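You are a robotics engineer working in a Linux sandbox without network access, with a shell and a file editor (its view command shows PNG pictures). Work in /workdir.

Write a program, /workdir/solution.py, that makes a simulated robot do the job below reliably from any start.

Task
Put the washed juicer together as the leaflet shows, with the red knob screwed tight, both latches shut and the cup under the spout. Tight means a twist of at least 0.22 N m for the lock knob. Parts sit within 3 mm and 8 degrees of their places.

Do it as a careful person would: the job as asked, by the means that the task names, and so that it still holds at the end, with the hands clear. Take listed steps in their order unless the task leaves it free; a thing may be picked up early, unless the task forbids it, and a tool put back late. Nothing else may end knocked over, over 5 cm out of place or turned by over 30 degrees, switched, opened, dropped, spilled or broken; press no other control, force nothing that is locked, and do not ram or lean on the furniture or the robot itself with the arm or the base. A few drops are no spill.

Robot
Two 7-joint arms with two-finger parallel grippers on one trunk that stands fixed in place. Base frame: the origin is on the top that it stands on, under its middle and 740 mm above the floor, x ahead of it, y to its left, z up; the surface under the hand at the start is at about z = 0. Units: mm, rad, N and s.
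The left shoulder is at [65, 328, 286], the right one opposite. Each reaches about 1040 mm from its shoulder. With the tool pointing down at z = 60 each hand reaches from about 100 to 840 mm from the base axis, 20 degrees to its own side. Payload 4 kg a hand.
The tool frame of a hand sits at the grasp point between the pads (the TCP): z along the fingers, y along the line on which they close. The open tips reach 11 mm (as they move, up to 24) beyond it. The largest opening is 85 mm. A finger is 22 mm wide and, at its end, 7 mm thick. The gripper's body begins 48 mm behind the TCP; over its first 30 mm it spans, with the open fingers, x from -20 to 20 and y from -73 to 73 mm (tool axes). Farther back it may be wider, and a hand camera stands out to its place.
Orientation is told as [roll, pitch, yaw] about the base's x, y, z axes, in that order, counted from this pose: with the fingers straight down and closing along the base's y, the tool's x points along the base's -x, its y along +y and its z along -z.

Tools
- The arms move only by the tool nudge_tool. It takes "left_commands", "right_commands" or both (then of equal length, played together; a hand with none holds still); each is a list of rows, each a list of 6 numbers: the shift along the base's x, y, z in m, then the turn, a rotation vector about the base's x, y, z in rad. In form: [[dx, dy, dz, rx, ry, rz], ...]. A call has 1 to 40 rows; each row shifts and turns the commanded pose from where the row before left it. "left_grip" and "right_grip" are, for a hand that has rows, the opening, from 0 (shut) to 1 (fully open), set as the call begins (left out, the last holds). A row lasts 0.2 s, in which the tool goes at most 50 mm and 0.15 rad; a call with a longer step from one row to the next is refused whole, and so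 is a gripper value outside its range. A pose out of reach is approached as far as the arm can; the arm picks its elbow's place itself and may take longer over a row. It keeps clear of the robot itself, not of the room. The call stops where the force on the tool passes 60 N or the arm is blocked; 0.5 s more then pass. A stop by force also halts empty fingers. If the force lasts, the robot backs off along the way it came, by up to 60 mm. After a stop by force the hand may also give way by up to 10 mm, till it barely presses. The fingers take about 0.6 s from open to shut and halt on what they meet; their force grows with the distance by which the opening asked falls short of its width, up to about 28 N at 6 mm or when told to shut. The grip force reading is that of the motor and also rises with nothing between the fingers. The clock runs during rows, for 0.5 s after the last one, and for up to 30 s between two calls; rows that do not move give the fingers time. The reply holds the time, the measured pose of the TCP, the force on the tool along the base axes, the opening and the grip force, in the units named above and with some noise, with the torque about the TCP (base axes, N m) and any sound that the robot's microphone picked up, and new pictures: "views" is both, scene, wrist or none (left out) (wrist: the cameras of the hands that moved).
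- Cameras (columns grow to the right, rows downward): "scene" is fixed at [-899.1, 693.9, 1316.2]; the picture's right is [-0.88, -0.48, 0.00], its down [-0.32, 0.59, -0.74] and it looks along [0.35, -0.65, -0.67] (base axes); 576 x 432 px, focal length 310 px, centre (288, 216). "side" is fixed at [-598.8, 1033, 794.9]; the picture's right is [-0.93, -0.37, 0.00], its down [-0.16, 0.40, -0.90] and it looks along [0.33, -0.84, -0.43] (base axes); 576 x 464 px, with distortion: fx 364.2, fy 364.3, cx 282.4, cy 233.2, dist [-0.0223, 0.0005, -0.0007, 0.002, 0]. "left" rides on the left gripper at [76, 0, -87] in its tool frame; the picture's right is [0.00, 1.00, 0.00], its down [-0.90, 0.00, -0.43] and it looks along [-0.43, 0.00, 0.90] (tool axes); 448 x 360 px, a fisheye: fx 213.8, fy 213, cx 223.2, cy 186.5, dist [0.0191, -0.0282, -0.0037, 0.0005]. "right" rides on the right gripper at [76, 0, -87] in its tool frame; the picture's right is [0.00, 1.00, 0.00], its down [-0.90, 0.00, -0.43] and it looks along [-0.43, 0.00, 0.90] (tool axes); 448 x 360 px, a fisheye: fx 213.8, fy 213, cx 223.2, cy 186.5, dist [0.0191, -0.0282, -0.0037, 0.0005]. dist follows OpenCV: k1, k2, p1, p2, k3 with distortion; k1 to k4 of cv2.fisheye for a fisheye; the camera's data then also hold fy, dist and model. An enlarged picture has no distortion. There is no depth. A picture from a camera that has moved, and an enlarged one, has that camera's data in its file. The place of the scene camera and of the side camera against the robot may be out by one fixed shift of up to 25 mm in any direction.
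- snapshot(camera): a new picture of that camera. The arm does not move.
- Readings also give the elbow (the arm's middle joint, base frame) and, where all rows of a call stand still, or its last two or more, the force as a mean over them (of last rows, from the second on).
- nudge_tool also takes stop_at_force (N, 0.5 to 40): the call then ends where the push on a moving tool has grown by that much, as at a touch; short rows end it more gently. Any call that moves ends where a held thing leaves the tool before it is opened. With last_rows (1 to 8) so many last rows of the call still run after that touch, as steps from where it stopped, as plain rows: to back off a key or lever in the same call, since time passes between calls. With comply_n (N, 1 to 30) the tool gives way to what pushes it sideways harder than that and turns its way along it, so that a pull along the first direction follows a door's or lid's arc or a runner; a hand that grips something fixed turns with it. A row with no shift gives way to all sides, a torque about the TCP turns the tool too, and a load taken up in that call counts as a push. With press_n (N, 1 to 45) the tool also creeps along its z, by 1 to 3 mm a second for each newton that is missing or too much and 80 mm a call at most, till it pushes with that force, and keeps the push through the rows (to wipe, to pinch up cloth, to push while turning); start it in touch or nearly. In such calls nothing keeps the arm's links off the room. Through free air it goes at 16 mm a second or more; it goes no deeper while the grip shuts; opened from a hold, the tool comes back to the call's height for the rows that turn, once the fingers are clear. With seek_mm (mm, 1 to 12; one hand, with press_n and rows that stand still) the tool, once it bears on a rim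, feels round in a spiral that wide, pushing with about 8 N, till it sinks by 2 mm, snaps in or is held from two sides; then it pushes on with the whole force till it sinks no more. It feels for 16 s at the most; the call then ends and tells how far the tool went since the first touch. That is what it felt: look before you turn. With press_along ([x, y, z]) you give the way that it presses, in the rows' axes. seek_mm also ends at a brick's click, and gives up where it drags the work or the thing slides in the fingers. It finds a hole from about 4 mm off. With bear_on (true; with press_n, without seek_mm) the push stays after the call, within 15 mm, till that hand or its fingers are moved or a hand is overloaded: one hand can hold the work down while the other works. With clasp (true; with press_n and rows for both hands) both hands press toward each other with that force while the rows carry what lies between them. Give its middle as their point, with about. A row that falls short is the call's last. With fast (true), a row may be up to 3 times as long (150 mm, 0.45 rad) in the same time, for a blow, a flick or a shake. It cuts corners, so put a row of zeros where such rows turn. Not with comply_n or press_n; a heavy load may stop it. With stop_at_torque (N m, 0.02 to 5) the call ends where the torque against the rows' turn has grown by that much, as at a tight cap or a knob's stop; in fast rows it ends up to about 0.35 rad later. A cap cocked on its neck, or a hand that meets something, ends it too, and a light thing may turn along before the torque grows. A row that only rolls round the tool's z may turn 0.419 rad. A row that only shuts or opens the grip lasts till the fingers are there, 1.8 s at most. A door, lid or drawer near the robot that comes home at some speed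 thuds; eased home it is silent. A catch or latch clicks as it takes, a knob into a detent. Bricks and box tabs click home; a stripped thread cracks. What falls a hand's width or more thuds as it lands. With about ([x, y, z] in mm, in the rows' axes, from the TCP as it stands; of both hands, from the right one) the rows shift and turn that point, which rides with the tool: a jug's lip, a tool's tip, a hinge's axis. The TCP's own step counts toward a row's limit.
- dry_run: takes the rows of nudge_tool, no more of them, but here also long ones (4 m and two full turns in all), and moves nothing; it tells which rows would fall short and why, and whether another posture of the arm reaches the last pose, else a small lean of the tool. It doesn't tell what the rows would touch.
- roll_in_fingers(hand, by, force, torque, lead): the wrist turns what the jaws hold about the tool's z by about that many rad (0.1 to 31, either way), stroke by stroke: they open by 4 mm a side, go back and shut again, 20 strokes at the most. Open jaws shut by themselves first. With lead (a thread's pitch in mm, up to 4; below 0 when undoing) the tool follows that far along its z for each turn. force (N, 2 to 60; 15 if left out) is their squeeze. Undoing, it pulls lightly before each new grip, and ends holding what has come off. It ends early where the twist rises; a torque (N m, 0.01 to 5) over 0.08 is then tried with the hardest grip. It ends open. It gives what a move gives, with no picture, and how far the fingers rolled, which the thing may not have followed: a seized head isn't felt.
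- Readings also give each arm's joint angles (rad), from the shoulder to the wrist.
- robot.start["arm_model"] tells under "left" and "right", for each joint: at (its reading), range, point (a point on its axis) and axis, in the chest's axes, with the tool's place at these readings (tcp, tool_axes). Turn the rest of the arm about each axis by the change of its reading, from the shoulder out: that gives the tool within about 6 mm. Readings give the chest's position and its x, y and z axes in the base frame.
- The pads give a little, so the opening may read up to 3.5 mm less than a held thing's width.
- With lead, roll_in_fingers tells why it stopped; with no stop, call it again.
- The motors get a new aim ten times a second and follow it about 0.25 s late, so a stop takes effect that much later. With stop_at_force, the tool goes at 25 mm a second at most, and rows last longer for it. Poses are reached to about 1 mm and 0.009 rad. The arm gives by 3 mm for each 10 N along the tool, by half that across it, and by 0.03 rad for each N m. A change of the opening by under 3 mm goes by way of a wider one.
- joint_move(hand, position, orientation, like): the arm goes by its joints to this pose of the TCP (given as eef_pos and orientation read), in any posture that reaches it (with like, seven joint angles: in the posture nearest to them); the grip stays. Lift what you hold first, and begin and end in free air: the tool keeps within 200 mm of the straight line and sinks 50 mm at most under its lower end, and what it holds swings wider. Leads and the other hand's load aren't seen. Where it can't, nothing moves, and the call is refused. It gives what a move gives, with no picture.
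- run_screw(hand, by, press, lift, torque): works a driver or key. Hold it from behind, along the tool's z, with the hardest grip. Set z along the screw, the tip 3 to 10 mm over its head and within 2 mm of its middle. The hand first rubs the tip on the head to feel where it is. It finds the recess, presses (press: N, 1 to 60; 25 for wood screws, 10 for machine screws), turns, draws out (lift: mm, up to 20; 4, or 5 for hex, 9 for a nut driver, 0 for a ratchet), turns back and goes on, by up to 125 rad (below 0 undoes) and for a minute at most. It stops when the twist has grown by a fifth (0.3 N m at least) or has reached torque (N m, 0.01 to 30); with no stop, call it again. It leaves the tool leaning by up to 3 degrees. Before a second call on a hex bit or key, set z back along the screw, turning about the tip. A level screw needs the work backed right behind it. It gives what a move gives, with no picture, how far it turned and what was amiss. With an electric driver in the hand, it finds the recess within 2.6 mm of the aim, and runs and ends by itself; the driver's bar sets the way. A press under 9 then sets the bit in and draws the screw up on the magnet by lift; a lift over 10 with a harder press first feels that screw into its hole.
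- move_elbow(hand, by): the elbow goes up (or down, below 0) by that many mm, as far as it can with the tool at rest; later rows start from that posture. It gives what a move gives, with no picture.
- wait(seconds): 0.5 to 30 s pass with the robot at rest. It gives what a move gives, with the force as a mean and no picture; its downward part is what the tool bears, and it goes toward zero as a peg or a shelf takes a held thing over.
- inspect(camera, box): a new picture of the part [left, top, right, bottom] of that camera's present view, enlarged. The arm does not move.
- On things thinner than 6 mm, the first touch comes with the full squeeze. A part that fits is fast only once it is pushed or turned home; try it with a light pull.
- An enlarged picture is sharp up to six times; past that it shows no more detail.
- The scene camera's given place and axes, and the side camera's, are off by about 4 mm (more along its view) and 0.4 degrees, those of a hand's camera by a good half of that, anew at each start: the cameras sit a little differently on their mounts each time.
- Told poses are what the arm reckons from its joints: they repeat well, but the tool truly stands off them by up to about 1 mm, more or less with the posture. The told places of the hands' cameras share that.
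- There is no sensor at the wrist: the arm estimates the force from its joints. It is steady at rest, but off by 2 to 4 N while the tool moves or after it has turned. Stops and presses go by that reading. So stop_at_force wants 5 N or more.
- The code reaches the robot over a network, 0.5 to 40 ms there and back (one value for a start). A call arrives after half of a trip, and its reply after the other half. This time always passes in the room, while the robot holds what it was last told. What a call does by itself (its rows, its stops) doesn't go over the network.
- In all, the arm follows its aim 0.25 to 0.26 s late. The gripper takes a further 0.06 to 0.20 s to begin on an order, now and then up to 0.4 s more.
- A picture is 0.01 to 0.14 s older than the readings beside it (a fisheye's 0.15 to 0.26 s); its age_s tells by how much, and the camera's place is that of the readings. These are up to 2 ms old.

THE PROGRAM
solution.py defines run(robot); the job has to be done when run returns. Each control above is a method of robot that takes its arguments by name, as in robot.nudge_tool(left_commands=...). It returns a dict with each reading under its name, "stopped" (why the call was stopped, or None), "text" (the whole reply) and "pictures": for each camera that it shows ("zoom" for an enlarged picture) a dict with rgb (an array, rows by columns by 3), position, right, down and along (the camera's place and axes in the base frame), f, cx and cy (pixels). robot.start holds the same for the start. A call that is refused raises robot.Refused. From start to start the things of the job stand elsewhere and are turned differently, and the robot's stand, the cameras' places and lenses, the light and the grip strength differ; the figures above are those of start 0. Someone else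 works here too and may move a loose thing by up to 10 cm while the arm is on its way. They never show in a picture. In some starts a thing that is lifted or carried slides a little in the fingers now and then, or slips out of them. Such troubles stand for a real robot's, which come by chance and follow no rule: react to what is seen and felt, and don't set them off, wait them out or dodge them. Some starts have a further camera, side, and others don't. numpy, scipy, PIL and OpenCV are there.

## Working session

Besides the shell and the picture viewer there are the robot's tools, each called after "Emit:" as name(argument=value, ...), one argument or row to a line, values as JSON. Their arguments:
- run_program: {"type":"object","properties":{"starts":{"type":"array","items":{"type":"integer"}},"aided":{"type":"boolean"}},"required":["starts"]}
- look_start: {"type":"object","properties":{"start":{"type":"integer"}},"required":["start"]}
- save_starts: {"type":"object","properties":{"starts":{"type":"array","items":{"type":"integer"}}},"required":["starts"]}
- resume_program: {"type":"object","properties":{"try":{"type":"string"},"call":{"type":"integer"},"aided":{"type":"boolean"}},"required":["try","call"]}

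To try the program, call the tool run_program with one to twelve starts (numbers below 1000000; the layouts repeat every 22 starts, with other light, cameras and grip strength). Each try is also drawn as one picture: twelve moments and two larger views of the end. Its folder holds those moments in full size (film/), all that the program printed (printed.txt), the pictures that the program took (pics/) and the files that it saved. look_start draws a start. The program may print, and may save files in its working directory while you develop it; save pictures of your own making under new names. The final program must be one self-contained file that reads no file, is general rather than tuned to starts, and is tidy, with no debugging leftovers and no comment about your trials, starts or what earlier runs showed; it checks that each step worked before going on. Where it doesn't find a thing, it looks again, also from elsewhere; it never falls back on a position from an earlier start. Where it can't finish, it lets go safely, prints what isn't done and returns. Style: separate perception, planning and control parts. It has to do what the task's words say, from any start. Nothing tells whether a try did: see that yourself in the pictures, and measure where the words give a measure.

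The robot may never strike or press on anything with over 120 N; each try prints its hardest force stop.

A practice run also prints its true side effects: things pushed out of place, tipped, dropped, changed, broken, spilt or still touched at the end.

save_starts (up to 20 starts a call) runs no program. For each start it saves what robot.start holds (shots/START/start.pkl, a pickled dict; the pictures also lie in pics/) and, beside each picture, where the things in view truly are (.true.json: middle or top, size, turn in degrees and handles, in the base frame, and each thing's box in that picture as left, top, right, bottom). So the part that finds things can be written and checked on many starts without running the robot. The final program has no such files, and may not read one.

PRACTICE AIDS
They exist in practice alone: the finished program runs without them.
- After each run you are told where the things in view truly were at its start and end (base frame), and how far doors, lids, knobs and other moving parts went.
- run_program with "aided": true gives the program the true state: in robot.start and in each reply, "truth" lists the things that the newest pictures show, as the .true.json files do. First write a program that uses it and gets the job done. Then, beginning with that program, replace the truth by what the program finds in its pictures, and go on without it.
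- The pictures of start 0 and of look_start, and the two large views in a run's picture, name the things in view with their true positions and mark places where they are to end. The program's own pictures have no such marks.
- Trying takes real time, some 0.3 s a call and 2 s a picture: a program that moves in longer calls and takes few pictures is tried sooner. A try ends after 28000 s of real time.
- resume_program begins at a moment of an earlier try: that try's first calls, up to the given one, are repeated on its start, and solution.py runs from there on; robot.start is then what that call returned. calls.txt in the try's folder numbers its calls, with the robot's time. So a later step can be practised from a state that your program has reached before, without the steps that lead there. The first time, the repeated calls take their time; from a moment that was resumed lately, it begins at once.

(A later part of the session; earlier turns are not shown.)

```bash
cd /workdir; cat src/c_models.py; cat tools/s6.py; cat tools/t7.py
```

```text
from b_shapes import *

# ======================================================================================
# Models: the gripper, the fixed surroundings and the parts of the juicer
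# ======================================================================================

FULL_OPENING = 85.0
PAD_HALF_WIDTH = 11.0


def finger_reach(opening):
    """How far the fingertips stand beyond the TCP."""
    return math.sqrt(57.15 ** 2 - (opening / 2 - 5.5) ** 2) - 32.6


@functools.lru_cache(maxsize=None)
def hand_boxes(opening):
    """The half of the hand on the tool's +y side, as poses and half sizes of boxes."""
    half, tip = opening / 2, finger_reach(opening)
    elbow = (55 + 7 * min(opening / 40, 1), -67 - 24 * opening / FULL_OPENING)

    def block(x, y, z):
        return shift(*np.mean([x, y, z], 1)), np.ptp([x, y, z], axis=1) / 2

    def link(a, b, half_width, half_thickness):
        along = np.subtract(b, a)
        pose = shift(0, *np.add(a, b) / 2) @ turn(x=-math.atan2(*along))
        return pose, (half_width, half_thickness, np.linalg.norm(along) / 2 + half_thickness / 2)

    boxes = [block((-11, 11), (half, half + 7), (tip - 38, tip)),
             block((-7.5, 7.5), (half + 7, half + 13), (tip - 42, tip - 6.5)),
             link((half + 6, tip - 43), (half + 27, tip - 50), 14, 6),
             link((13, -81), (half + 7.6, tip - 46), 19, 6.5),
             link((half + 25.5, tip - 50), elbow, 13.5, 7),
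             link((30, -100), elbow, 13, 9),
             block((-17, 17), (0, 30), (-70, -49)),
             block((-30, 30), (0, 42), (-100, -70)),
             block((-40, 40), (0, 42), (-135, -100)),
             block((-55, -30), (0, 16), (-126, -85)),
             block((35, 102), (0, 17), (-135, -83)),
             block((30, 86), (0, 47), (-180, -131)),
             block((-46, 46), (0, 46), (-355, -131))]
    return np.array([pose for pose, _ in boxes]), np.array([size for _, size in boxes], float)


@functools.lru_cache(maxsize=None)
def hand_shape(opening, boxes=None, margin=0.0):
    """The hand in the tool's frame, or only so many of its boxes from the fingertips on."""
    mirror = np.diag([1.0, -1, 1, 1])
    return functools.reduce(Shape.__add__, (Shape.box(*np.outer(size + margin, (-1, 1))).moved(side @ pose @ side)
                                            for pose, size in list(zip(*hand_boxes(opening)))[:boxes]
                                            for side in (np.eye(4), mirror)))


MAST = (Shape.lathe([(51, 0), (51, 62)]) + Shape.box((-110, 72), (-28, 28), (60, 107))
        + Shape.lathe([(19, 100), (19, 800)]))
ARM_FOOT = Shape.lathe([(48, 0), (48, 200), (62, 250), (62, 345)]) + Shape.box((-72, 0), (-38, 38), (0, 95))
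TABLE_FRONT = -110.0

Grasp = collections.namedtuple("Grasp", "tool width spare cost fits", defaults=[True])
LEANS = np.radians([0, 10, -10, 20, -20, 30, -30, 42, -42])
ALL_ROUND = np.radians(np.arange(0, 360, 15))


def pinches(centre, closing, width, bite, floor, spare=26.0, cost=0.0, leans=LEANS, along=-UP):
    """Grasps that close on `centre`, with the tips up to `bite` beyond it and never below `floor`.

    The part's own shape lets the fingers open by `spare` more than its `width`.
    """
    out = []
    for side, lean in itertools.product((1, -1), leans):
        lean *= side
        aside = np.clip(lean * 17, -6, 6) if centre[2] - floor < bite + 4 else 0.0
        depth = min(bite, (centre[2] - floor - (PAD_HALF_WIDTH - abs(aside)) * abs(math.sin(lean))) / math.cos(lean))
        tool = tool_frame(centre, along, side * np.asarray(closing, float)) @ turn(y=lean)
        tool = tool @ shift(aside, 0, depth - finger_reach(width))
        out.append(Grasp(tool, width, min(spare, FULL_OPENING - width), cost + (lean / 0.45) ** 2))
    return out


def across(height, width, bite, floor, angles=ALL_ROUND[:12], **more):
    """Grasps across the axis of a part that stands on it."""
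    return [g for a in angles for g in pinches((0, 0, height), polar(1, a), width, bite, floor, **more)]


def makeshift(grasps):
    """The grasps, marked as good for moving the part on the table but not for fitting it."""
    return [grasp._replace(fits=False) for grasp in grasps]


def waist(height, width, bite, angles=ALL_ROUND[:12]):
    """Ways to pinch a round part across its axis, each as a centre, a closing line, a width and a bite."""
    return [((0, 0, height), polar(1, a), width, bite) for a in angles]


Rest = collections.namedtuple("Rest", "pose shape period")


def rests_of(shape, period):
    """The ways in which a shape can stay on the table: upright, and as it lies once it has tipped over."""
    weight, rests = shape.centre_of_weight(), [Rest(np.eye(4), shape, period)]
    for quarter in range(1 if period < math.pi else 4):
        tilts = rot(np.outer(np.radians(np.arange(200)), polar(1, (quarter + 1) * math.pi / 2)))
        height = ((weight - shape.triangles.reshape(-1, 3)) @ tilts[:, 2].T).max(0)
        for k in range(40, 170 if quarter else 181):
            if height[k] == height[k - 15:k + 16].min() < min(height[k - 15:k].max(), height[k:k + 16].max()) - 0.5:
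                pose = frame(UP * height[k], tilts[k]) @ shift(*-weight)
                rests.append(Rest(pose, shape.moved(pose), period if k == 180 else 2 * math.pi))
    return rests


GREY, GREEN, RED, ORANGE = (0.005, 0.02), (-0.11, 0.15), (0.33, 0.02), (0.32, 0.1)


class Part:
    """A loose part. Its origin is at the middle of its foot; `seat` is its place in the frame of its `mate`.

    period: the turn after which it fits again, 0 for a round part
    hover, mouth: from how high it comes to its seat, and how far from home it begins to fit closely
    thread: how far it goes in by screwing
    play: how far it may stay out of its seat along x, y and z if it is not home
    push: the force that presses it home
    squeeze: by how much the fingers close past its width
    waists: where it can be pinched when it has fallen over (see `waist`)
    twins: turns about its middle after which it looks nearly the same
    key: the few edges that tell how it is turned, if it looks round otherwise (see `Shape.showing`)
    tint, badge: its colour (see View.tint), and the shape of a green mark on its top
    """

    def __init__(self, name, shape, grasps=(), mate=None, seat=(0, 0, 0), period=2 * math.pi, hover=0.0, mouth=0.0,
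                 thread=0.0, play=(0.8, 0.8, 5), push=12.0, squeeze=FULL_OPENING, waists=(), twins=(), key=None,
                 tint=GREY, badge=None):
        self.name, self.shape, self.grasps, self.mate = name, shape, list(grasps), mate
        self.seat, self.period, self.hover, self.mouth, self.thread = shift(*seat), period, hover, mouth, thread
        self.play, self.push, self.squeeze, self.tint, self.badge = np.array(play, float), push, squeeze, tint, badge
        corners = shape.triangles.reshape(-1, 3)
        self.middle = (corners.min(0) + corners.max(0)) / 2
        self.radius = np.linalg.norm(corners - self.middle, axis=1).max()
        self.height = corners[:, 2].max()
        self.box = self.middle + CUBE_CORNERS * (corners.max(0) - self.middle)
        self.waists, self.rests, self.key = waists, rests_of(shape, period), key and shape.showing(key)
        self.twins = [shift(*self.middle) @ twin @ shift(*-self.middle) for twin in twins]

    def look_alikes(self, pose, upset=False):
        """The pose and those that look nearly the same; upright ones only, unless the part may be `upset`."""
        return [pose] + [pose @ twin for twin in self.twins if upset or is_upright(pose @ twin)]

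    def turns(self):
        """The turns about its axis that leave it looking the same."""
        return np.arange(0, 2 * math.pi - 0.01, self.period) if self.period else ALL_ROUND


def motor_shape():
    def wall(radius):
        corner = polar(radius, np.linspace(-math.acos(42 / radius), 0, 9))[:, :2] - (0, 80)
        return np.vstack([corner, stadium(radius, 80)[:SIDES // 2 + 1], corner[::-1] * (-1, 1)])

    deck = Shape.prism(np.vstack([wall(69.5), [(-42, -80), (42, -80)]]), 9, 95).showing(
        lambda x, y, z: (np.abs(x) < 42.1) & (y < -79))
    shaft = Shape.loft([ring(hexagon(12), 112), ring(hexagon(12), 128.4), ring(hexagon(9.6), 130)])
    return (deck + Shape.prism(np.vstack([wall(72), wall(69.5)[::-1]]), 5, 100).showing(lambda x, y, z: z > 6)
            + Shape.lathe([(72, 5), (72, 9)], 80).showing(lambda x, y, z: (z < 6) | ((np.abs(x) < 42) & (y < 0)))
            + Shape.lathe([(20, 94), (20, 112.7), (18, 114.7)]) + shaft + Shape.lathe([(3.9, 125), (3.9, 143), (2.9, 144)])
            + Shape.lathe([(36, 0), (36, 11), (33, 11), (33, 8)]).moved(shift(COASTER))
            + Shape.box((-88, 88), (-87, -49), (43, 57)).plain() + Shape.box((-14, 14), (60, 79), (28, 52)).plain())


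def bowl_shape():
    wall = Shape.lathe([(68, 0), (68, 8), (72, 8), (72, 45), (69.8, 45), (69.8, 6.3), (65, 6.3), (65, 0)], 80, hollow=True)
    well = Shape.lathe([(58.7, 0), (58.7, 20.5), (56, 20.5), (56, 3), (20.9, 3), (20.9, 0)], hollow=True)
    spout = Shape.lathe([(11, 71), (11, 84.5), (8, 84.5), (8, 107), (7, 108)]).moved(shift(z=20) @ turn(y=math.pi / 2))
    return (wall.showing(lambda x, y, z: (z > 7) | (np.hypot(x, y - np.clip(y, -80, 0)) > 66))
            + well.showing(lambda x, y, z: (z > 2) | (np.hypot(x, y) < 30))
            + Shape.box((-30, 30), (-131.8, -85), (2.9, 3)).showing(lambda x, y, z: z > 2.95)
            + spout.showing(lambda x, y, z: x > 72) + Shape.lathe([(66, 0.5), (66, 1.5)], 80).plain())


def cover_shape():
    dome = [(54.5 + 17.5 * math.cos(a), 15 + 24.5 * math.sin(a)) for a in np.linspace(0, 1.5, 7)]
    chute = Shape.lathe([(29.1, 32), (29.1, 64), (26.5, 64), (26.5, 80), (23.4, 80), (23.4, 32)], hollow=True, clear=True)
    lug = Shape.box((69.3, 80), (-80, -56), (6, 15.5))
    return (Shape.lathe([(67, 0), (67, 5.9), (71.9, 6)] + dome, 80, clear=True, smooth=True)
            + chute.showing(lambda x, y, z: (z > 33) | (np.hypot(x, y) < 25)) + lug + lug.moved(shift(-149.3)))


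def cup_shape():
    rim = [(28.35 + 1.17 * math.cos(a), 79.5 + 1.17 * math.sin(a)) for a in np.linspace(-1.57, 4.19, 12)]
    floor = Shape.lathe([(23, 2.9), (23, 3)], clear=True).showing(lambda x, y, z: z > 2.95)
    return Shape.lathe([(23.1, 0), (28.5, 79)], clear=True, smooth=True) + floor + Shape.lathe(rim, hollow=True, smooth=True)


def drawer_shape():
    outer, inner = rounded(39.8, 32, 3.7), rounded(37.3, 29.5, 1.3)
    return (Shape.loft([ring(outer, 0), ring(outer, 78), ring(inner, 78), ring(inner, 3)], clear=True)
            + Shape.pebble((0, -44.5, 47.5), (24, 27, 16), 2.5))


def coupling_shape():
    flange, outer, top, hole = stadium(19.6), *(hexagon(flats, SIDES) for flats in (24.2, 21.6, 13))
    return Shape.loft([ring(flange, 0), ring(flange, 4), ring(outer, 4), ring(outer, 14.5), ring(top, 16),
                       ring(hole, 16), ring(hole, 0)], hollow=True)


def basket_shape():
    profile = [(31.5, 0), (31.5, 2), (51.4, 34), (54.4, 34), (54.4, 38), (50.4, 38), (50.4, 34), (30, 3), (18.1, 3), (18.1, 12)]
    hole = hexagon(25.5, SIDES)
    return Shape.loft([ring(stadium(r), z) for r, z in profile] + [ring(hole, 12), ring(hole, 0)], hollow=True)


def tip_shape():
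    outlet, bore = (Shape.lathe([(radius, -0.01), (radius, 1)]).showing(lambda x, y, z: z < 0) for radius in (4.9, 8.35))
    return (Shape.pebble((0, 0, 12.6), (33, 25, 25.2), 4.3) + ARROW + outlet.moved(shift(7.9))
            + bore.moved(shift(-16.5, 0, 12.6) @ turn(y=math.pi / 2)))


def knob_shape():
    return Shape.lathe([(4.27, 16), (4.27, 1), (5.3, 0), (12.9, 0), (13.9, 1), (13.9, 21), (12.9, 22), (5.1, 22), (5.1, 21.5)])


COASTER = 107.0
HEX = math.pi / 3
X, Y = np.eye(3)[:2]
FLIP = turn(y=math.pi)
ARROW = Shape.prism([(-5, -4.75), (7.9, 0), (-5, 4.75)], 24, 25.21).showing(lambda x, y, z: z > 25)
MOTOR = Part("motor unit", motor_shape())
DRAWER = Part("pulp drawer", drawer_shape(),
              pinches((0, -51, 47.5), (1, 0, 0), 24, 7, 20, leans=np.radians([20, 30, 42, 55]))
              + pinches((0, -30.7, 68), (0, 1, 0), 2.5, 10, 57.5, cost=0.2)
              + across(70, 64, 12, 58, angles=[math.pi / 2], cost=0.2)
              + [g for side in (1, -1) for g in pinches((38.5 * side, 0, 68), (1, 0, 0), 2.5, 12, 50, cost=0.4)],
              MOTOR, (0, -112.6, 9.7), hover=100, play=(1.5, 5, 0.5), push=8, tint=GREEN,
              waists=[((x, 0, 14), Y, 64, 10) for x in (-26, 0, 26)] + [((0, 18, z), X, 79.6, 10) for z in (20, 58)]
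              + [((0, -50, 47.5), X, 24, 8)])
CUP = Part("cup", cup_shape(), across(72, 55.4, 12, 50), MOTOR, (COASTER, 0, 8), period=0, hover=110, mouth=6,
           play=(4, 4, 0.5), push=0, squeeze=2.8, waists=waist(30, 49.5, 9) + waist(14, 47.5, 9), tint=None)
BOWL = Part("bowl", bowl_shape(),
            pinches((0, -57.3, 13), (0, 1, 0), 3, 9, 5) + pinches((-70.9, -40, 33), (1, 0, 0), 2.5, 14, 12, 13, cost=1.5),
            MOTOR, (0, 0, 95), hover=65, mouth=21, waists=[((0, -51.4, 1.5), Y, 67, 8)], tint=GREEN)
TIP = Part("spout tip", tip_shape(),
           pinches((0, 0, 12.6), (0, 1, 0), 25, 9, 3) + pinches((0, 0, 12.6), (1, 0, 0), 33, 9, 3, cost=0.2)
           + makeshift(across(12.6, 37.8, 9, 3, angles=np.radians([34, -34, 46, -46]), cost=3)),
           BOWL, (101, 0, 7.5), hover=60, mouth=24, play=(5, 0.8, 0.8), badge=ARROW,
           waists=[((0, 0, 12.6), closing, width, 4) for closing, width in ((X, 33), (Y, 25), (UP, 25.2))],
           twins=[turn(z=end) @ turn(x=k * math.pi / 2) for end in (math.pi, 0) for k in range(4) if end or k])
COLLAR = Part("seal collar", Shape.lathe([(28, 0), (28, 9), (25.1, 15), (20.7, 15), (20.7, 1.5), (22.2, 0)], hollow=True),
              across(6, 56, 5, 1.8), MOTOR, (0, 0, 98), period=0, hover=62, mouth=18, waists=waist(4, 56, 4),
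              twins=[FLIP], tint=ORANGE)
COUPLING = Part("coupling", coupling_shape(), across(10, 24.2, 5, 5.5, angles=np.arange(3) * HEX),
                MOTOR, (0, 0, 114), period=HEX, hover=45, mouth=16, waists=waist(2, 39.2, 4))
BASKET = Part("basket", basket_shape(), across(8, 36.2, 4, 4.5, spare=5.5, leans=LEANS[:5], cost=-2)
              + makeshift(g for a in ALL_ROUND for g in pinches(polar(50.5, a, 32), polar(1, a, -0.66), 5, 16, 8, cost=4,
                                                                along=-polar(0.66, a, 1), leans=LEANS[:5])),
              COUPLING, (0, 0, 4), period=HEX, hover=42, mouth=13, push=0, waists=waist(1, 63, 1.5),
              key=lambda x, y, z: np.hypot(x, y) < 16)
KNOB = Part("lock knob", knob_shape(),
            across(13, 28, 9, 3, leans=LEANS[:1]) + makeshift(across(13, 28, 9, 3, leans=LEANS[1:])),
            MOTOR, (0, 0, 130), period=0, hover=42, mouth=7, thread=7.5, push=5, waists=waist(8, 28, 5), twins=[FLIP],
            tint=RED)
COVER = Part("cover", cover_shape(), across(54, 58.2, 9, 43, angles=np.radians([75, 90, 105])),
             BOWL, (0, 0, 39), hover=42, mouth=8, tint=None)
DISH = Part("feed dish", Shape.lathe([(30.6, 0), (30.6, 11), (52, 14.4), (55.1, 30), (52.5, 30), (49.8, 18),
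                                      (27.3, 15.4), (27.3, 0)], hollow=True),
            [g for a in ALL_ROUND for g in pinches(polar(52.7, a, 25), polar(1, a, -0.2), 2.6, 6, 19.5,
                                                   along=-polar(0.2, a, 1), leans=LEANS[:7])],
            COVER, (0, 0, 64), period=0, hover=34, mouth=17, push=0, waists=waist(5, 61.2, 4), tint=GREEN)
PUSHER = Part("pusher", Shape.lathe([(19.5, 0), (22.1, 3), (22.1, 52), (28.9, 52), (28.9, 56.8), (14, 56.8), (14, 83), (11, 86)]),
              across(71, 28, 10, 59), COVER, (0, 0, 28), period=0, hover=85, mouth=56, push=8,
              waists=waist(32, 44.2, 8) + waist(14, 44.2, 8))
PARTS = (DRAWER, CUP, BOWL, TIP, COLLAR, COUPLING, BASKET, KNOB, COVER, DISH, PUSHER)
LEAFLET = Part("leaflet", Shape.prism([(-96.5, 0), (96.5, 0), (96.5, 265)], -210, 210)
               .moved(frame(rotation=[[0, 0, 1], [1, 0, 0], [0, 1, 0]]))
               .showing(lambda x, y, z: np.abs(z - (y + 96.5) * 265 / 193) < 1), tint=None)

LATCH = (Shape.box((-0.3, 3.3), (-12.6, 12.6), (0, 104)) + Shape.pebble((-2.6, 0, 105.7), (13.2, 26, 9), 1.5)
         + Shape.pebble((7, 0, 107), (8, 26, 6.2), 1.5))
LATCH_HEAD = (10.8, 0, 109)
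LATCH_OPEN = math.radians(30)


def latch_pose(side, angle):
    """The latch on the motor unit's +x (side 1) or -x side (side -1), standing off by `angle`."""
    return shift(0, -68, 50) @ turn(z=0 if side > 0 else math.pi) @ shift(83) @ turn(y=angle)
"""replay a later survey: python3 s6.py run scan [scan...]"""
from sc import *
import i_looking, types
from i_looking import Lookout
def note(*w):
    if w[0] in('found','revisit') and (w[2].points or w[0]=='found'):
        p,f=w[1:3]; n,off=[(n,o) for n,(q,o) in NAMES.items() if q is p][0]
        print('  ',w[0],p.name,'-' if f.pose is None else f"s{f.score:.2f} n{f.points} off{apply(f.pose,(-off[0],-off[1],T[n]['size'][2]/2))-T[n]['centre']} tilt{math.degrees(tilt_of(f.pose)):.0f}/{T[n]['tilt']}")
i_looking.note=note
views=[]
for k,s in enumerate(sys.argv[2:]):
    V,arms,T,D=load_scan(f'/workdir/runs/{sys.argv[1]}/scan{int(s):04d}.pkl'); views+=V; t0=time.time()
    if not k:
        sc=Scene(arms); lo=Lookout(types.SimpleNamespace(scene=sc)); sc.assembly=D['assembly']
        by={p.name:p.shape for p in PARTS+(MOTOR,)}
        for n,p in D['things'].items():
            if n not in sc.things: sc.things[n]=(by.get(n) or (LATCH if 'latch' in n else LEAFLET.shape),p)
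        sc.mark_out_table()
    lo.seek_juicer(views); lo.revisit(V,sc.loose()); lo.seek_parts(views,.49 if len(views)>4 else .62)
    print(s,len(views),'missing',[p.name for p in sc.loose() if sc.pose(p) is None],f'{time.time()-t0:.0f}s')
"""rank of each small part among the candidates, given true places of the larger ones"""
from sc import *
for g in sys.argv[1:]:
  for d in sorted(glob.glob('/workdir/runs/'+g)):
    fs=sorted(glob.glob(d+'/scan00[0-4]*.pkl'))
    if not fs: continue
    V,arms,T,D=load_scan(fs[0]); sc=Scene(arms)
    for n,(q,o) in NAMES.items():
        if q not in (PUSHER,KNOB,COUPLING,TIP): sc.put(q,tpose(T[n],o))
    eyes=np.array([v.eye[:2] for v in V]); known=np.concatenate([s.solid(p) for s,p in sc.things.values()])
    ov=Overview(V,(-130,eyes[:,1].min()-330),(790,eyes[:,1].max()+330),known); out=[]
    for q in (TIP,COUPLING,KNOB):
        p=tpose(T[[n for n,(a,o) in NAMES.items() if a is q][0]]); C=ov.candidates(q.shape,q.period,80)
        dd=np.linalg.norm(C[:,:2,3]-p[:2,3],axis=1); k=np.flatnonzero(dd<14)
        out.append(f'{q.name[-4:]} '+(f'rank {k[0]} d{dd[k[0]]:.0f} y{math.degrees(wrap(yaw_of(C[k[0]])-yaw_of(p))) if q is TIP else 0:.0f}' if len(k) else 'NONE'))
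    print(d[14:],' | '.join(out),flush=True)
```

```bash
cd /workdir; cat src/f_planning.py | head -360
```

```text
from e_search import *

# ======================================================================================
# Planning, part 1: what the arms reach and what they keep clear of
# ======================================================================================

SWIVELS = np.radians([0, 20, -20, 40, -40, 60, -60])
LEAST_MARGIN = np.array([0.1, 0.1, 0.1, 0.08, 0.1, 0.06, 0.2])
LEAST_BEND = 0.3
MAST_BALLS = np.array([(0, 0, z, 20) for z in range(120, 800, 30)] + [(30, 0, 900, 95)], float)


class Arm:
    """One arm, taken as a ball shoulder, an elbow and a ball wrist."""

    def __init__(self, start, hand):
        model = start["arm_model"][hand]
        chest = frame(start["chest position"], np.array(start["chest axes"]).T)
        self.limits = np.array(model["range"])
        carried, self.joints = chest, []
        for reading, point, axis in zip(model["at"], model["point"], model["axis"]):
            self.joints.append((apply(carried, point), unit(carried[:3, :3] @ axis)))
            carried = carried @ frame(point, rot(-reading * unit(axis))) @ shift(*-np.array(point))
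        self.stretched = carried @ frame(model["tcp"], np.array(model["tool_axes"]).T)
        self.signs = np.sign([axis[1] + axis[2] for _, axis in self.joints])
        heights = [point[2] for point, _ in self.joints[1::2]] + [self.stretched[2, 3]]
        self.shoulder = np.array([*self.joints[0][0][:2], heights[0]])
        self.upper, self.fore, self.hand = np.diff(heights)

    def forward(self, postures):
        """The tool's pose and the elbow for each row of joint angles."""
        carried = [np.eye(4)]
        for angles, (point, axis) in zip(postures.T, self.joints):
            hinge = np.tile(np.eye(4), (len(angles), 1, 1))
            hinge[:, :3, :3] = rot(np.outer(angles, axis))
            carried.append(carried[-1] @ shift(*point) @ hinge @ shift(*-point))
        return carried[-1] @ self.stretched, (carried[3] @ shift(*self.joints[3][0]))[:, :3, 3]

    def bearing(self, point):
        return math.atan2(point[1] - self.shoulder[1], point[0] - self.shoulder[0])

    def postures(self, tools):
        """Joint angles and elbows for each tool pose and each swivel of the elbow."""
        wrist = tools[:, :3, 3] - self.hand * tools[:, :3, 2] - self.shoulder
        span = np.linalg.norm(wrist, axis=1)
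        line = unit(wrist)
        side = unit(np.cross(UP, line))
        lift = np.arccos(np.clip((self.upper ** 2 + span ** 2 - self.fore ** 2) / (2 * self.upper * span), -1, 1))
        outward = np.cos(SWIVELS)[:, None] * np.cross(line, side)[:, None] + np.sin(SWIVELS)[:, None] * side[:, None]
        upper = (np.cos(lift)[:, None] * line)[:, None] + np.sin(lift)[:, None, None] * outward
        fore = unit(wrist[:, None] - self.upper * upper)
        heading = np.arctan2(line[:, 1], line[:, 0])[:, None]
        q1 = heading + wrap(np.arctan2(upper[..., 1], upper[..., 0]) - heading, math.pi)
        q2 = np.arctan2(upper[..., 0] * np.cos(q1) + upper[..., 1] * np.sin(q1), upper[..., 2])
        axes = axis_turns(2, q1) @ axis_turns(1, q2)
        fore = np.einsum("nkji,nkj->nki", axes, fore)
        q3, q4 = np.arctan2(fore[..., 1], fore[..., 0]), np.arccos(np.clip(fore[..., 2], -1, 1))
        axes = axes @ axis_turns(2, q3) @ axis_turns(1, q4)
        rest = np.swapaxes(axes, -1, -2) @ (tools[:, :3, :3] @ self.stretched[:3, :3].T)[:, None]
        q5, q7 = np.arctan2(rest[..., 1, 2], rest[..., 0, 2]), np.arctan2(rest[..., 2, 1], -rest[..., 2, 0])
        q6 = np.arccos(np.clip(rest[..., 2, 2], -1, 1))
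        return np.stack([wrap(q1), q2, q3, q4, q5, q6, q7], -1) * self.signs, self.shoulder + self.upper * upper

    def balls(self, tools, elbows):
        """The upper arm, forearm and hand as rows of x, y, z and radius; six, five and seven of them."""
        wrist = tools[..., :3, 3] - self.hand * tools[..., :3, 2]
        camera = tools[..., :3, :3] @ (62, 0, -135) + tools[..., :3, 3]
        tcp = tools[..., :3, 3]
        rows = [(self.shoulder + s * (elbows - self.shoulder), 58) for s in np.linspace(0.15, 1, 6)]
        rows += [(elbows + s * (wrist - elbows), 52) for s in np.linspace(0.2, 1, 5)]
        rows += [(wrist + s * (tcp - wrist), r) for s, r in ((0.17, 48), (0.34, 46), (0.5, 46), (0.66, 50), (0.8, 60), (0.97, 30))]
        rows += [(camera, 48)]
        return np.stack([np.concatenate([np.broadcast_to(p, elbows.shape), np.full(elbows.shape[:-1] + (1,), r)], -1)
                         for p, r in rows], -2)

    def room(self, tools, elbows, obstacles):
        """The arm's gap to the obstacles, or that of its hand to its upper arm."""
        balls = self.balls(tools, elbows).astype(np.float32)
        return np.minimum(ball_gap(balls[..., :14, :], obstacles.astype(np.float32)), ball_gap(balls[..., 11:, :], balls[..., :4, :]))

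    def options(self, tools, obstacles):
        """For each tool pose and each swivel: how awkward the posture is (infinite if out of reach), and that posture."""
        angles, elbows = self.postures(tools)
        margin = np.minimum(angles - self.limits[:, 0], self.limits[:, 1] - angles) - LEAST_MARGIN
        margin[..., 3] = np.minimum(margin[..., 3], angles[..., 3] - LEAST_BEND)
        room = self.room(tools[:, None], elbows, obstacles)
        cost = 1.5 * np.exp(-np.maximum(margin, 0) / 0.15).sum(-1) + 3 * np.exp(-np.maximum(room, 0) / 20) + 1.5 * SWIVELS ** 2
        cost[(margin < 0).any(-1) | (room < 5)] = np.inf
        return cost, angles


def ball_gap(these, those):
    """The narrowest gap between two sets of balls."""
    a, b = these[..., :, None, :], those[..., None, :, :]
    apart = np.sqrt(sum((a[..., k] - b[..., k]) ** 2 for k in range(3)))
    return (apart - a[..., 3] - b[..., 3]).min((-1, -2))


FAR_ENOUGH = 25.0


def hand_clearance(tools, opening, cloud, enough=FAR_ENOUGH):
    """For each tool pose, the distance from the hand to the nearest point of the cloud, up to `enough`."""
    poses, sizes = (array.astype(np.float32) for array in hand_boxes(round(opening)))
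    corners = hand_corners(tools, opening)
    cloud = cloud[cloud[:, 2] > corners[..., 2].min() - enough]
    cloud = cloud[((cloud > corners.min((0, 1)) - enough) & (cloud < corners.max((0, 1)) + enough)).all(1)]
    out = np.full(len(tools), float(enough))
    for k, tool in enumerate(tools):
        x, y, z = inverse(tool)[:3].astype(np.float32) @ np.vstack([cloud.T, np.ones(len(cloud), np.float32)])
        x_, y = np.abs(x), np.abs(y)
        near = (y < 76 + enough) & (z < 25 + enough) & ((x_ < 20 + enough) | ((z < enough - 70) & (x_ < 102 + enough)))
        local = np.column_stack([x[near], y[near], z[near]])
        beyond = np.abs((local - poses[:, None, :3, 3]) @ poses[:, :3, :3]) - sizes[:, None]
        outside = np.maximum(np.maximum(beyond[..., 0], beyond[..., 1]), beyond[..., 2])
        near = outside < enough
        distance = np.linalg.norm(np.maximum(beyond[near], 0), axis=-1) + np.minimum(outside[near], 0)
        out[k] = distance.min(initial=enough)
    return out


@functools.lru_cache(maxsize=None)
def box_corners(opening):
    half = np.array([apply(pose, CUBE_CORNERS * size) for pose, size in zip(*hand_boxes(opening))])
    return np.concatenate([half, half * (1, -1, 1)], 1).reshape(-1, 3)


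def hand_corners(tools, opening):
    """The corners of the hand's boxes at each tool pose; the first 32 are those of the fingers."""
    tools = np.asarray(tools)
    return box_corners(round(opening)) @ np.swapaxes(tools[:, :3, :3], 1, 2) + tools[:, None, :3, 3]


def glide(poses, step=12.0):
    """The poses with more in between, no farther apart than `step` mm or its worth in turning."""
    out = [poses[0]]
    for a, b in zip(poses, poses[1:]):
        distance, angle = gap(a, b)
        count = max(1, math.ceil(max(distance, 320 * angle) / step))
        out += [between(a, b, (k + 1) / count) for k in range(count)]
    return np.array(out)


class Scene:
    """Where things are believed to be."""

    def __init__(self, arms):
        self.arms = arms
        self.things = {"mast": (MAST, np.eye(4))}
        self.things.update({f"{hand} foot": (ARM_FOOT, shift(*arm.shoulder[:2])) for hand, arm in arms.items()})
        self.clutter = np.zeros((0, 3))
        self.table, self.wall = None, math.inf
        self.idle, self.busy = {}, None
        self.assembly = [MOTOR.name]

    def put(self, part, pose):
        self.things[part.name] = (part.shape, pose)

    def take(self, part):
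        self.things.pop(part.name, None)

    def pose(self, part):
        return self.things[part.name][1] if part.name in self.things else None

    def put_latch(self, side, angle):
        name = f"latch {side}"
        self.things[name] = (LATCH, self.pose(MOTOR) @ latch_pose(side, angle))
        self.assembly += [name] * (name not in self.assembly)

    def assembly_shape(self):
        """The juicer as built so far, in the motor unit's frame."""
        back = inverse(self.pose(MOTOR))
        return functools.reduce(Shape.__add__, (shape.moved(back @ pose) for shape, pose in map(self.things.get, self.assembly)))

    def move(self, part, pose):
        """Corrects a part's pose; the motor unit takes along what is built on it."""
        change = pose @ inverse(self.pose(part))
        for name in self.assembly if part is MOTOR else [part.name]:
            shape, old = self.things[name]
            self.things[name] = (shape, frame((change @ old)[:3, 3], rot(rotvec((change @ old)[:3, :3]))))

    def all_but(self, names):
        return [thing for name, thing in self.things.items() if name not in names]

    def solids(self, about, without):
        """The triangles of the things around a spot, but for those named."""
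        return np.concatenate([shape.solid(pose) for shape, pose in self.all_but(without)
                               if np.linalg.norm(pose[:2, 3] - about[:2]) < 330] + [np.zeros((0, 3, 3))])

    def seats(self, part):
        """The poses in which the part is home."""
        seat = self.pose(part.mate) @ part.seat
        return [upright(*seat[:3, 3], yaw_of(seat) + angle) for angle in part.turns()]

    def nearest_seat(self, part, pose):
        """The way of being home that is nearest to the pose."""
        seat = min(self.seats(part), key=lambda option: gap(option, pose)[1])
        return seat if part.period else upright(*seat[:3, 3], yaw_of(pose))

    def loose(self):
        """The parts that are not built in yet."""
        return [part for part in PARTS if part.name not in self.assembly]

    def sweep(self, part):
        """Forgets the clutter that lies where the part turns out to be."""
        outline = footprint(*self.things[part.name])
        self.clutter = self.clutter[[cv2.pointPolygonTest(outline, spot[:2].tolist(), True) < -25 for spot in self.clutter]]

    def footprints(self):
        return [footprint(*thing) for thing in self.things.values()]

    def mark_out_table(self):
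        """Takes what things stand on for the table, and the back of the farthest for the wall."""
        self.table = cv2.convexHull(np.concatenate(self.footprints()))
        self.wall = float(self.table[..., 0].max()) + 4

    def is_table(self, spot, margin):
        return cv2.pointPolygonTest(self.table, [*map(float, spot)], True) > margin

    def cloud(self, about, reach, without=None, spacing=3.0):
        """Points on everything within `reach` of the spot `about` on the table."""
        clouds = [self.clutter]
        for name, (shape, pose) in self.things.items():
            if name != without and np.linalg.norm(pose[:2, 3] - about[:2]) < reach + 250:
                clouds.append(apply(pose, shape.skin(spacing if shape not in (LEAFLET.shape, MAST, ARM_FOOT) else 8.0)))
        cloud = np.concatenate(clouds)
        return cloud[np.linalg.norm(cloud[:, :2] - about[:2], axis=1) < reach].astype(np.float32)

    def obstacles(self, hand):
        """The mast and the other arm, as balls."""
        return np.concatenate([MAST_BALLS, self.idle[other_hand(hand)]])

    def reach(self, hand, tools):
        """For each tool pose: how awkward the best posture is (infinite if there is none), and that posture."""
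        tools = np.asarray(tools).reshape(-1, 4, 4)
        _, first, index = np.unique(np.round(tools.reshape(-1, 16), 2) + 0.0, axis=0, return_index=True, return_inverse=True)
        cost, angles = map(np.concatenate, zip(*(self.arms[hand].options(tools[first[k:k + 200]], self.obstacles(hand))
                                                 for k in range(0, len(first), 200))))
        best = (index.ravel(), cost.argmin(1)[index.ravel()])
        return cost[best], angles[best]

    def posture_before(self, hand, tools):
        """The posture at the first tool pose that best serves the others too, or None."""
        cost, angles = self.arms[hand].options(np.array(tools), self.obstacles(hand))
        total = cost[0] + np.minimum(cost[1:], 30).sum(0)
        return angles[0, total.argmin()] if np.isfinite(total.min()) else None

    def room(self, tools, opening):
        """For each tool pose, how far the hand behind its fingers keeps from the table and the wall."""
        corners = hand_corners(tools, opening)[:, 32:]
        return np.minimum(corners[..., 2].min(1) - 3, self.wall - corners[..., 0].max(1))

    def clearance(self, tools, opening, cloud, enough=FAR_ENOUGH):
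        return np.minimum(hand_clearance(tools, opening, cloud, enough), self.room(tools, opening))

    def rest_pose(self, hand):
        arm = self.arms[hand]
        bearing = math.copysign(1.25, arm.shoulder[1])
        return frame((*(arm.shoulder + polar(380, bearing))[:2], 380), rot((0, 0, bearing + math.pi / 2)) @ TOOL_DOWN)

    def rest_balls(self, hand):
        tool = self.rest_pose(hand)
        return self.arms[hand].balls(tool, self.arms[hand].postures(tool[None])[1][0, 0])


class Transit:
    """A move from the tool pose `start` to `goal` that keeps `berth` clear. `load` is a cloud in the tool's frame."""

    def __init__(self, scene, hand, start, goal, opening, load, berth):
        self.scene, self.hand, self.arm = scene, hand, scene.arms[hand]
        self.ends, self.opening, self.load, self.berth = np.array([start, goal]), opening, load, berth
        self.cloud = scene.cloud(self.ends[:, :3, 3].mean(0), gap(start, goal)[0] / 2 + 450, spacing=8.0)
        self.tree = cKDTree(self.cloud)
        self.at_ends = self.clearance(self.ends)

    def clearance(self, tools):
        free = self.scene.clearance(tools, self.opening, self.cloud)
        if self.load is not None:
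            points = np.array([apply(tool, self.load) for tool in tools])
            near = self.tree.query(points, distance_upper_bound=FAR_ENOUGH)[0].min(1)
            free = np.minimum(free, np.minimum(near, points[..., 2].min(1)))
        return free

    def is_free(self, tools):
        """Whether the hand keeps well clear of everything, or near the ends as clear as it is there."""
        from_ends = np.linalg.norm(tools[:, None, :3, 3] - self.ends[:, :3, 3], axis=-1)
        needed = np.minimum((self.at_ends + 0.15 * from_ends).min(1) - 2, self.berth)
        return all((self.clearance(tools[k::5]) > needed[k::5]).all() for k in range(min(5, len(tools))))

    def way(self, posture, last_posture):
        """The shortest free way as tool poses and the postures for them, or None."""
        for tools in sorted(ways(self.arm, *self.ends, last_posture[6] - posture[6]), key=way_length):
            cost, postures = self.scene.reach(self.hand, tools[1:])
            cost[-1], postures[-1] = 0, last_posture
            usable = np.flatnonzero(np.isfinite(cost))
            if (len(usable) == len(cost) - usable[0] and usable[0] <= 3
                    and np.abs(np.diff(postures[usable, 6])).max(initial=0) < 2 and self.is_free(glide(tools, 22))):
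                return list(zip(tools[1:][usable], postures[usable]))
        return None

    def runs_straight(self, start, end):
        """Whether the joints may run evenly between two pairs of tool pose and posture."""
        shares = np.linspace(0, 1, 5 + int(np.abs(end[1] - start[1]).max() / 0.06))[:, None]
        tools, elbows = self.arm.forward(start[1] + shares * (end[1] - start[1]))
        places, chord = tools[:, :3, 3], start[0][:3, 3] + shares * (end[0][:3, 3] - start[0][:3, 3])
        places += (1 - shares) * (chord[0] - places[0]) + shares * (chord[-1] - places[-1])
        room = self.arm.room(tools, elbows, self.scene.obstacles(self.hand))
        return (np.linalg.norm(places - chord, axis=1).max() < 130 and places[:, 2].min() > chord[:, 2].min() - 25
                and room.min() > min(room[0], room[-1], 25) - 4 and self.is_free(tools))


def way_length(way):
    steps = np.diff(way[:, :3, 3], axis=0)
    return np.linalg.norm(steps, axis=1).sum() + 0.3 * np.abs(steps[:, 2]).sum()


def ways(arm, start, goal, roll):
    """Ways that swing round the arm's foot, low or high and tight or wide, while the last joint turns by `roll`."""
    ends = (start, goal)
    bearings = np.array([arm.bearing(end[:3, 3]) for end in ends])
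    radii = [np.linalg.norm(end[:2, 3] - arm.shoulder[:2]) for end in ends]
    yaws = np.array([yaw_of(end[:3, :3] @ TOOL_DOWN) for end in ends])
    leans = [rotvec(rot((0, 0, -yaw)) @ end[:3, :3] @ TOOL_DOWN) for yaw, end in zip(yaws, ends)]
    expected = bearings[1] - bearings[0] - arm.signs[6] * roll
    yaws[1] = yaws[0] + expected + wrap(yaws[1] - yaws[0] - expected)
    s = np.linspace(0, 1, 21)
    direct = [(None, 1.0)]
    raised = list(itertools.product((0, 50, 100, 170, 250), (0.2, 0.6)))
    turning = ((0, 1), (0.5, 1), (0, 0.5))
    for when, (rise, ramp), bulge, erect in itertools.product(turning, direct + raised, (0, 90, -90, 180, -180), (0, 1)):
        if rise is None:
            u, z = s, np.interp(s, (0, 1), (start[2, 3], goal[2, 3]))
        else:
            top = max(start[2, 3], goal[2, 3]) + rise
            u = np.clip((s - 0.1) / 0.8, 0, 1) if ramp < 0.5 else s
            z = np.interp(s, (0, ramp, max(ramp, 0.8), 1), (start[2, 3], top, top, goal[2, 3]))
        arch = np.sin(math.pi * u)
        places = polar(np.interp(u, (0, 1), radii) + bulge * arch ** 0.7, np.interp(u, (0, 1), bearings), z)
        lean = (leans[0] + np.outer(u, leans[1] - leans[0])) * (1 - erect * arch ** 0.7)[:, None]
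        way = np.tile(np.eye(4), (len(s), 1, 1))
        way[:, :3, 3] = places + (*arm.shoulder[:2], 0)
        way[:, :3, :3] = rot(np.outer(np.interp(u, when, yaws), UP)) @ rot(lean) @ TOOL_DOWN
        yield way


# ======================================================================================
# Planning, part 2: grasps
# ======================================================================================

PICK_LIFT = 95.0
CHANGE_OF_HANDS = 0.7
Pick = collections.namedtuple("Pick", "hand grasp opening lift")
Place = collections.namedtuple("Place", "target lead opening")
Meeting = collections.namedtuple("Meeting", "pose grasp opening release")
Move = collections.namedtuple("Move", "pick place home meeting", defaults=[None])


def tightness(clearance):
    return max(4 * math.exp(-clearance / 2.5) - 0.17, 0) if clearance > 0.7 else math.inf
```

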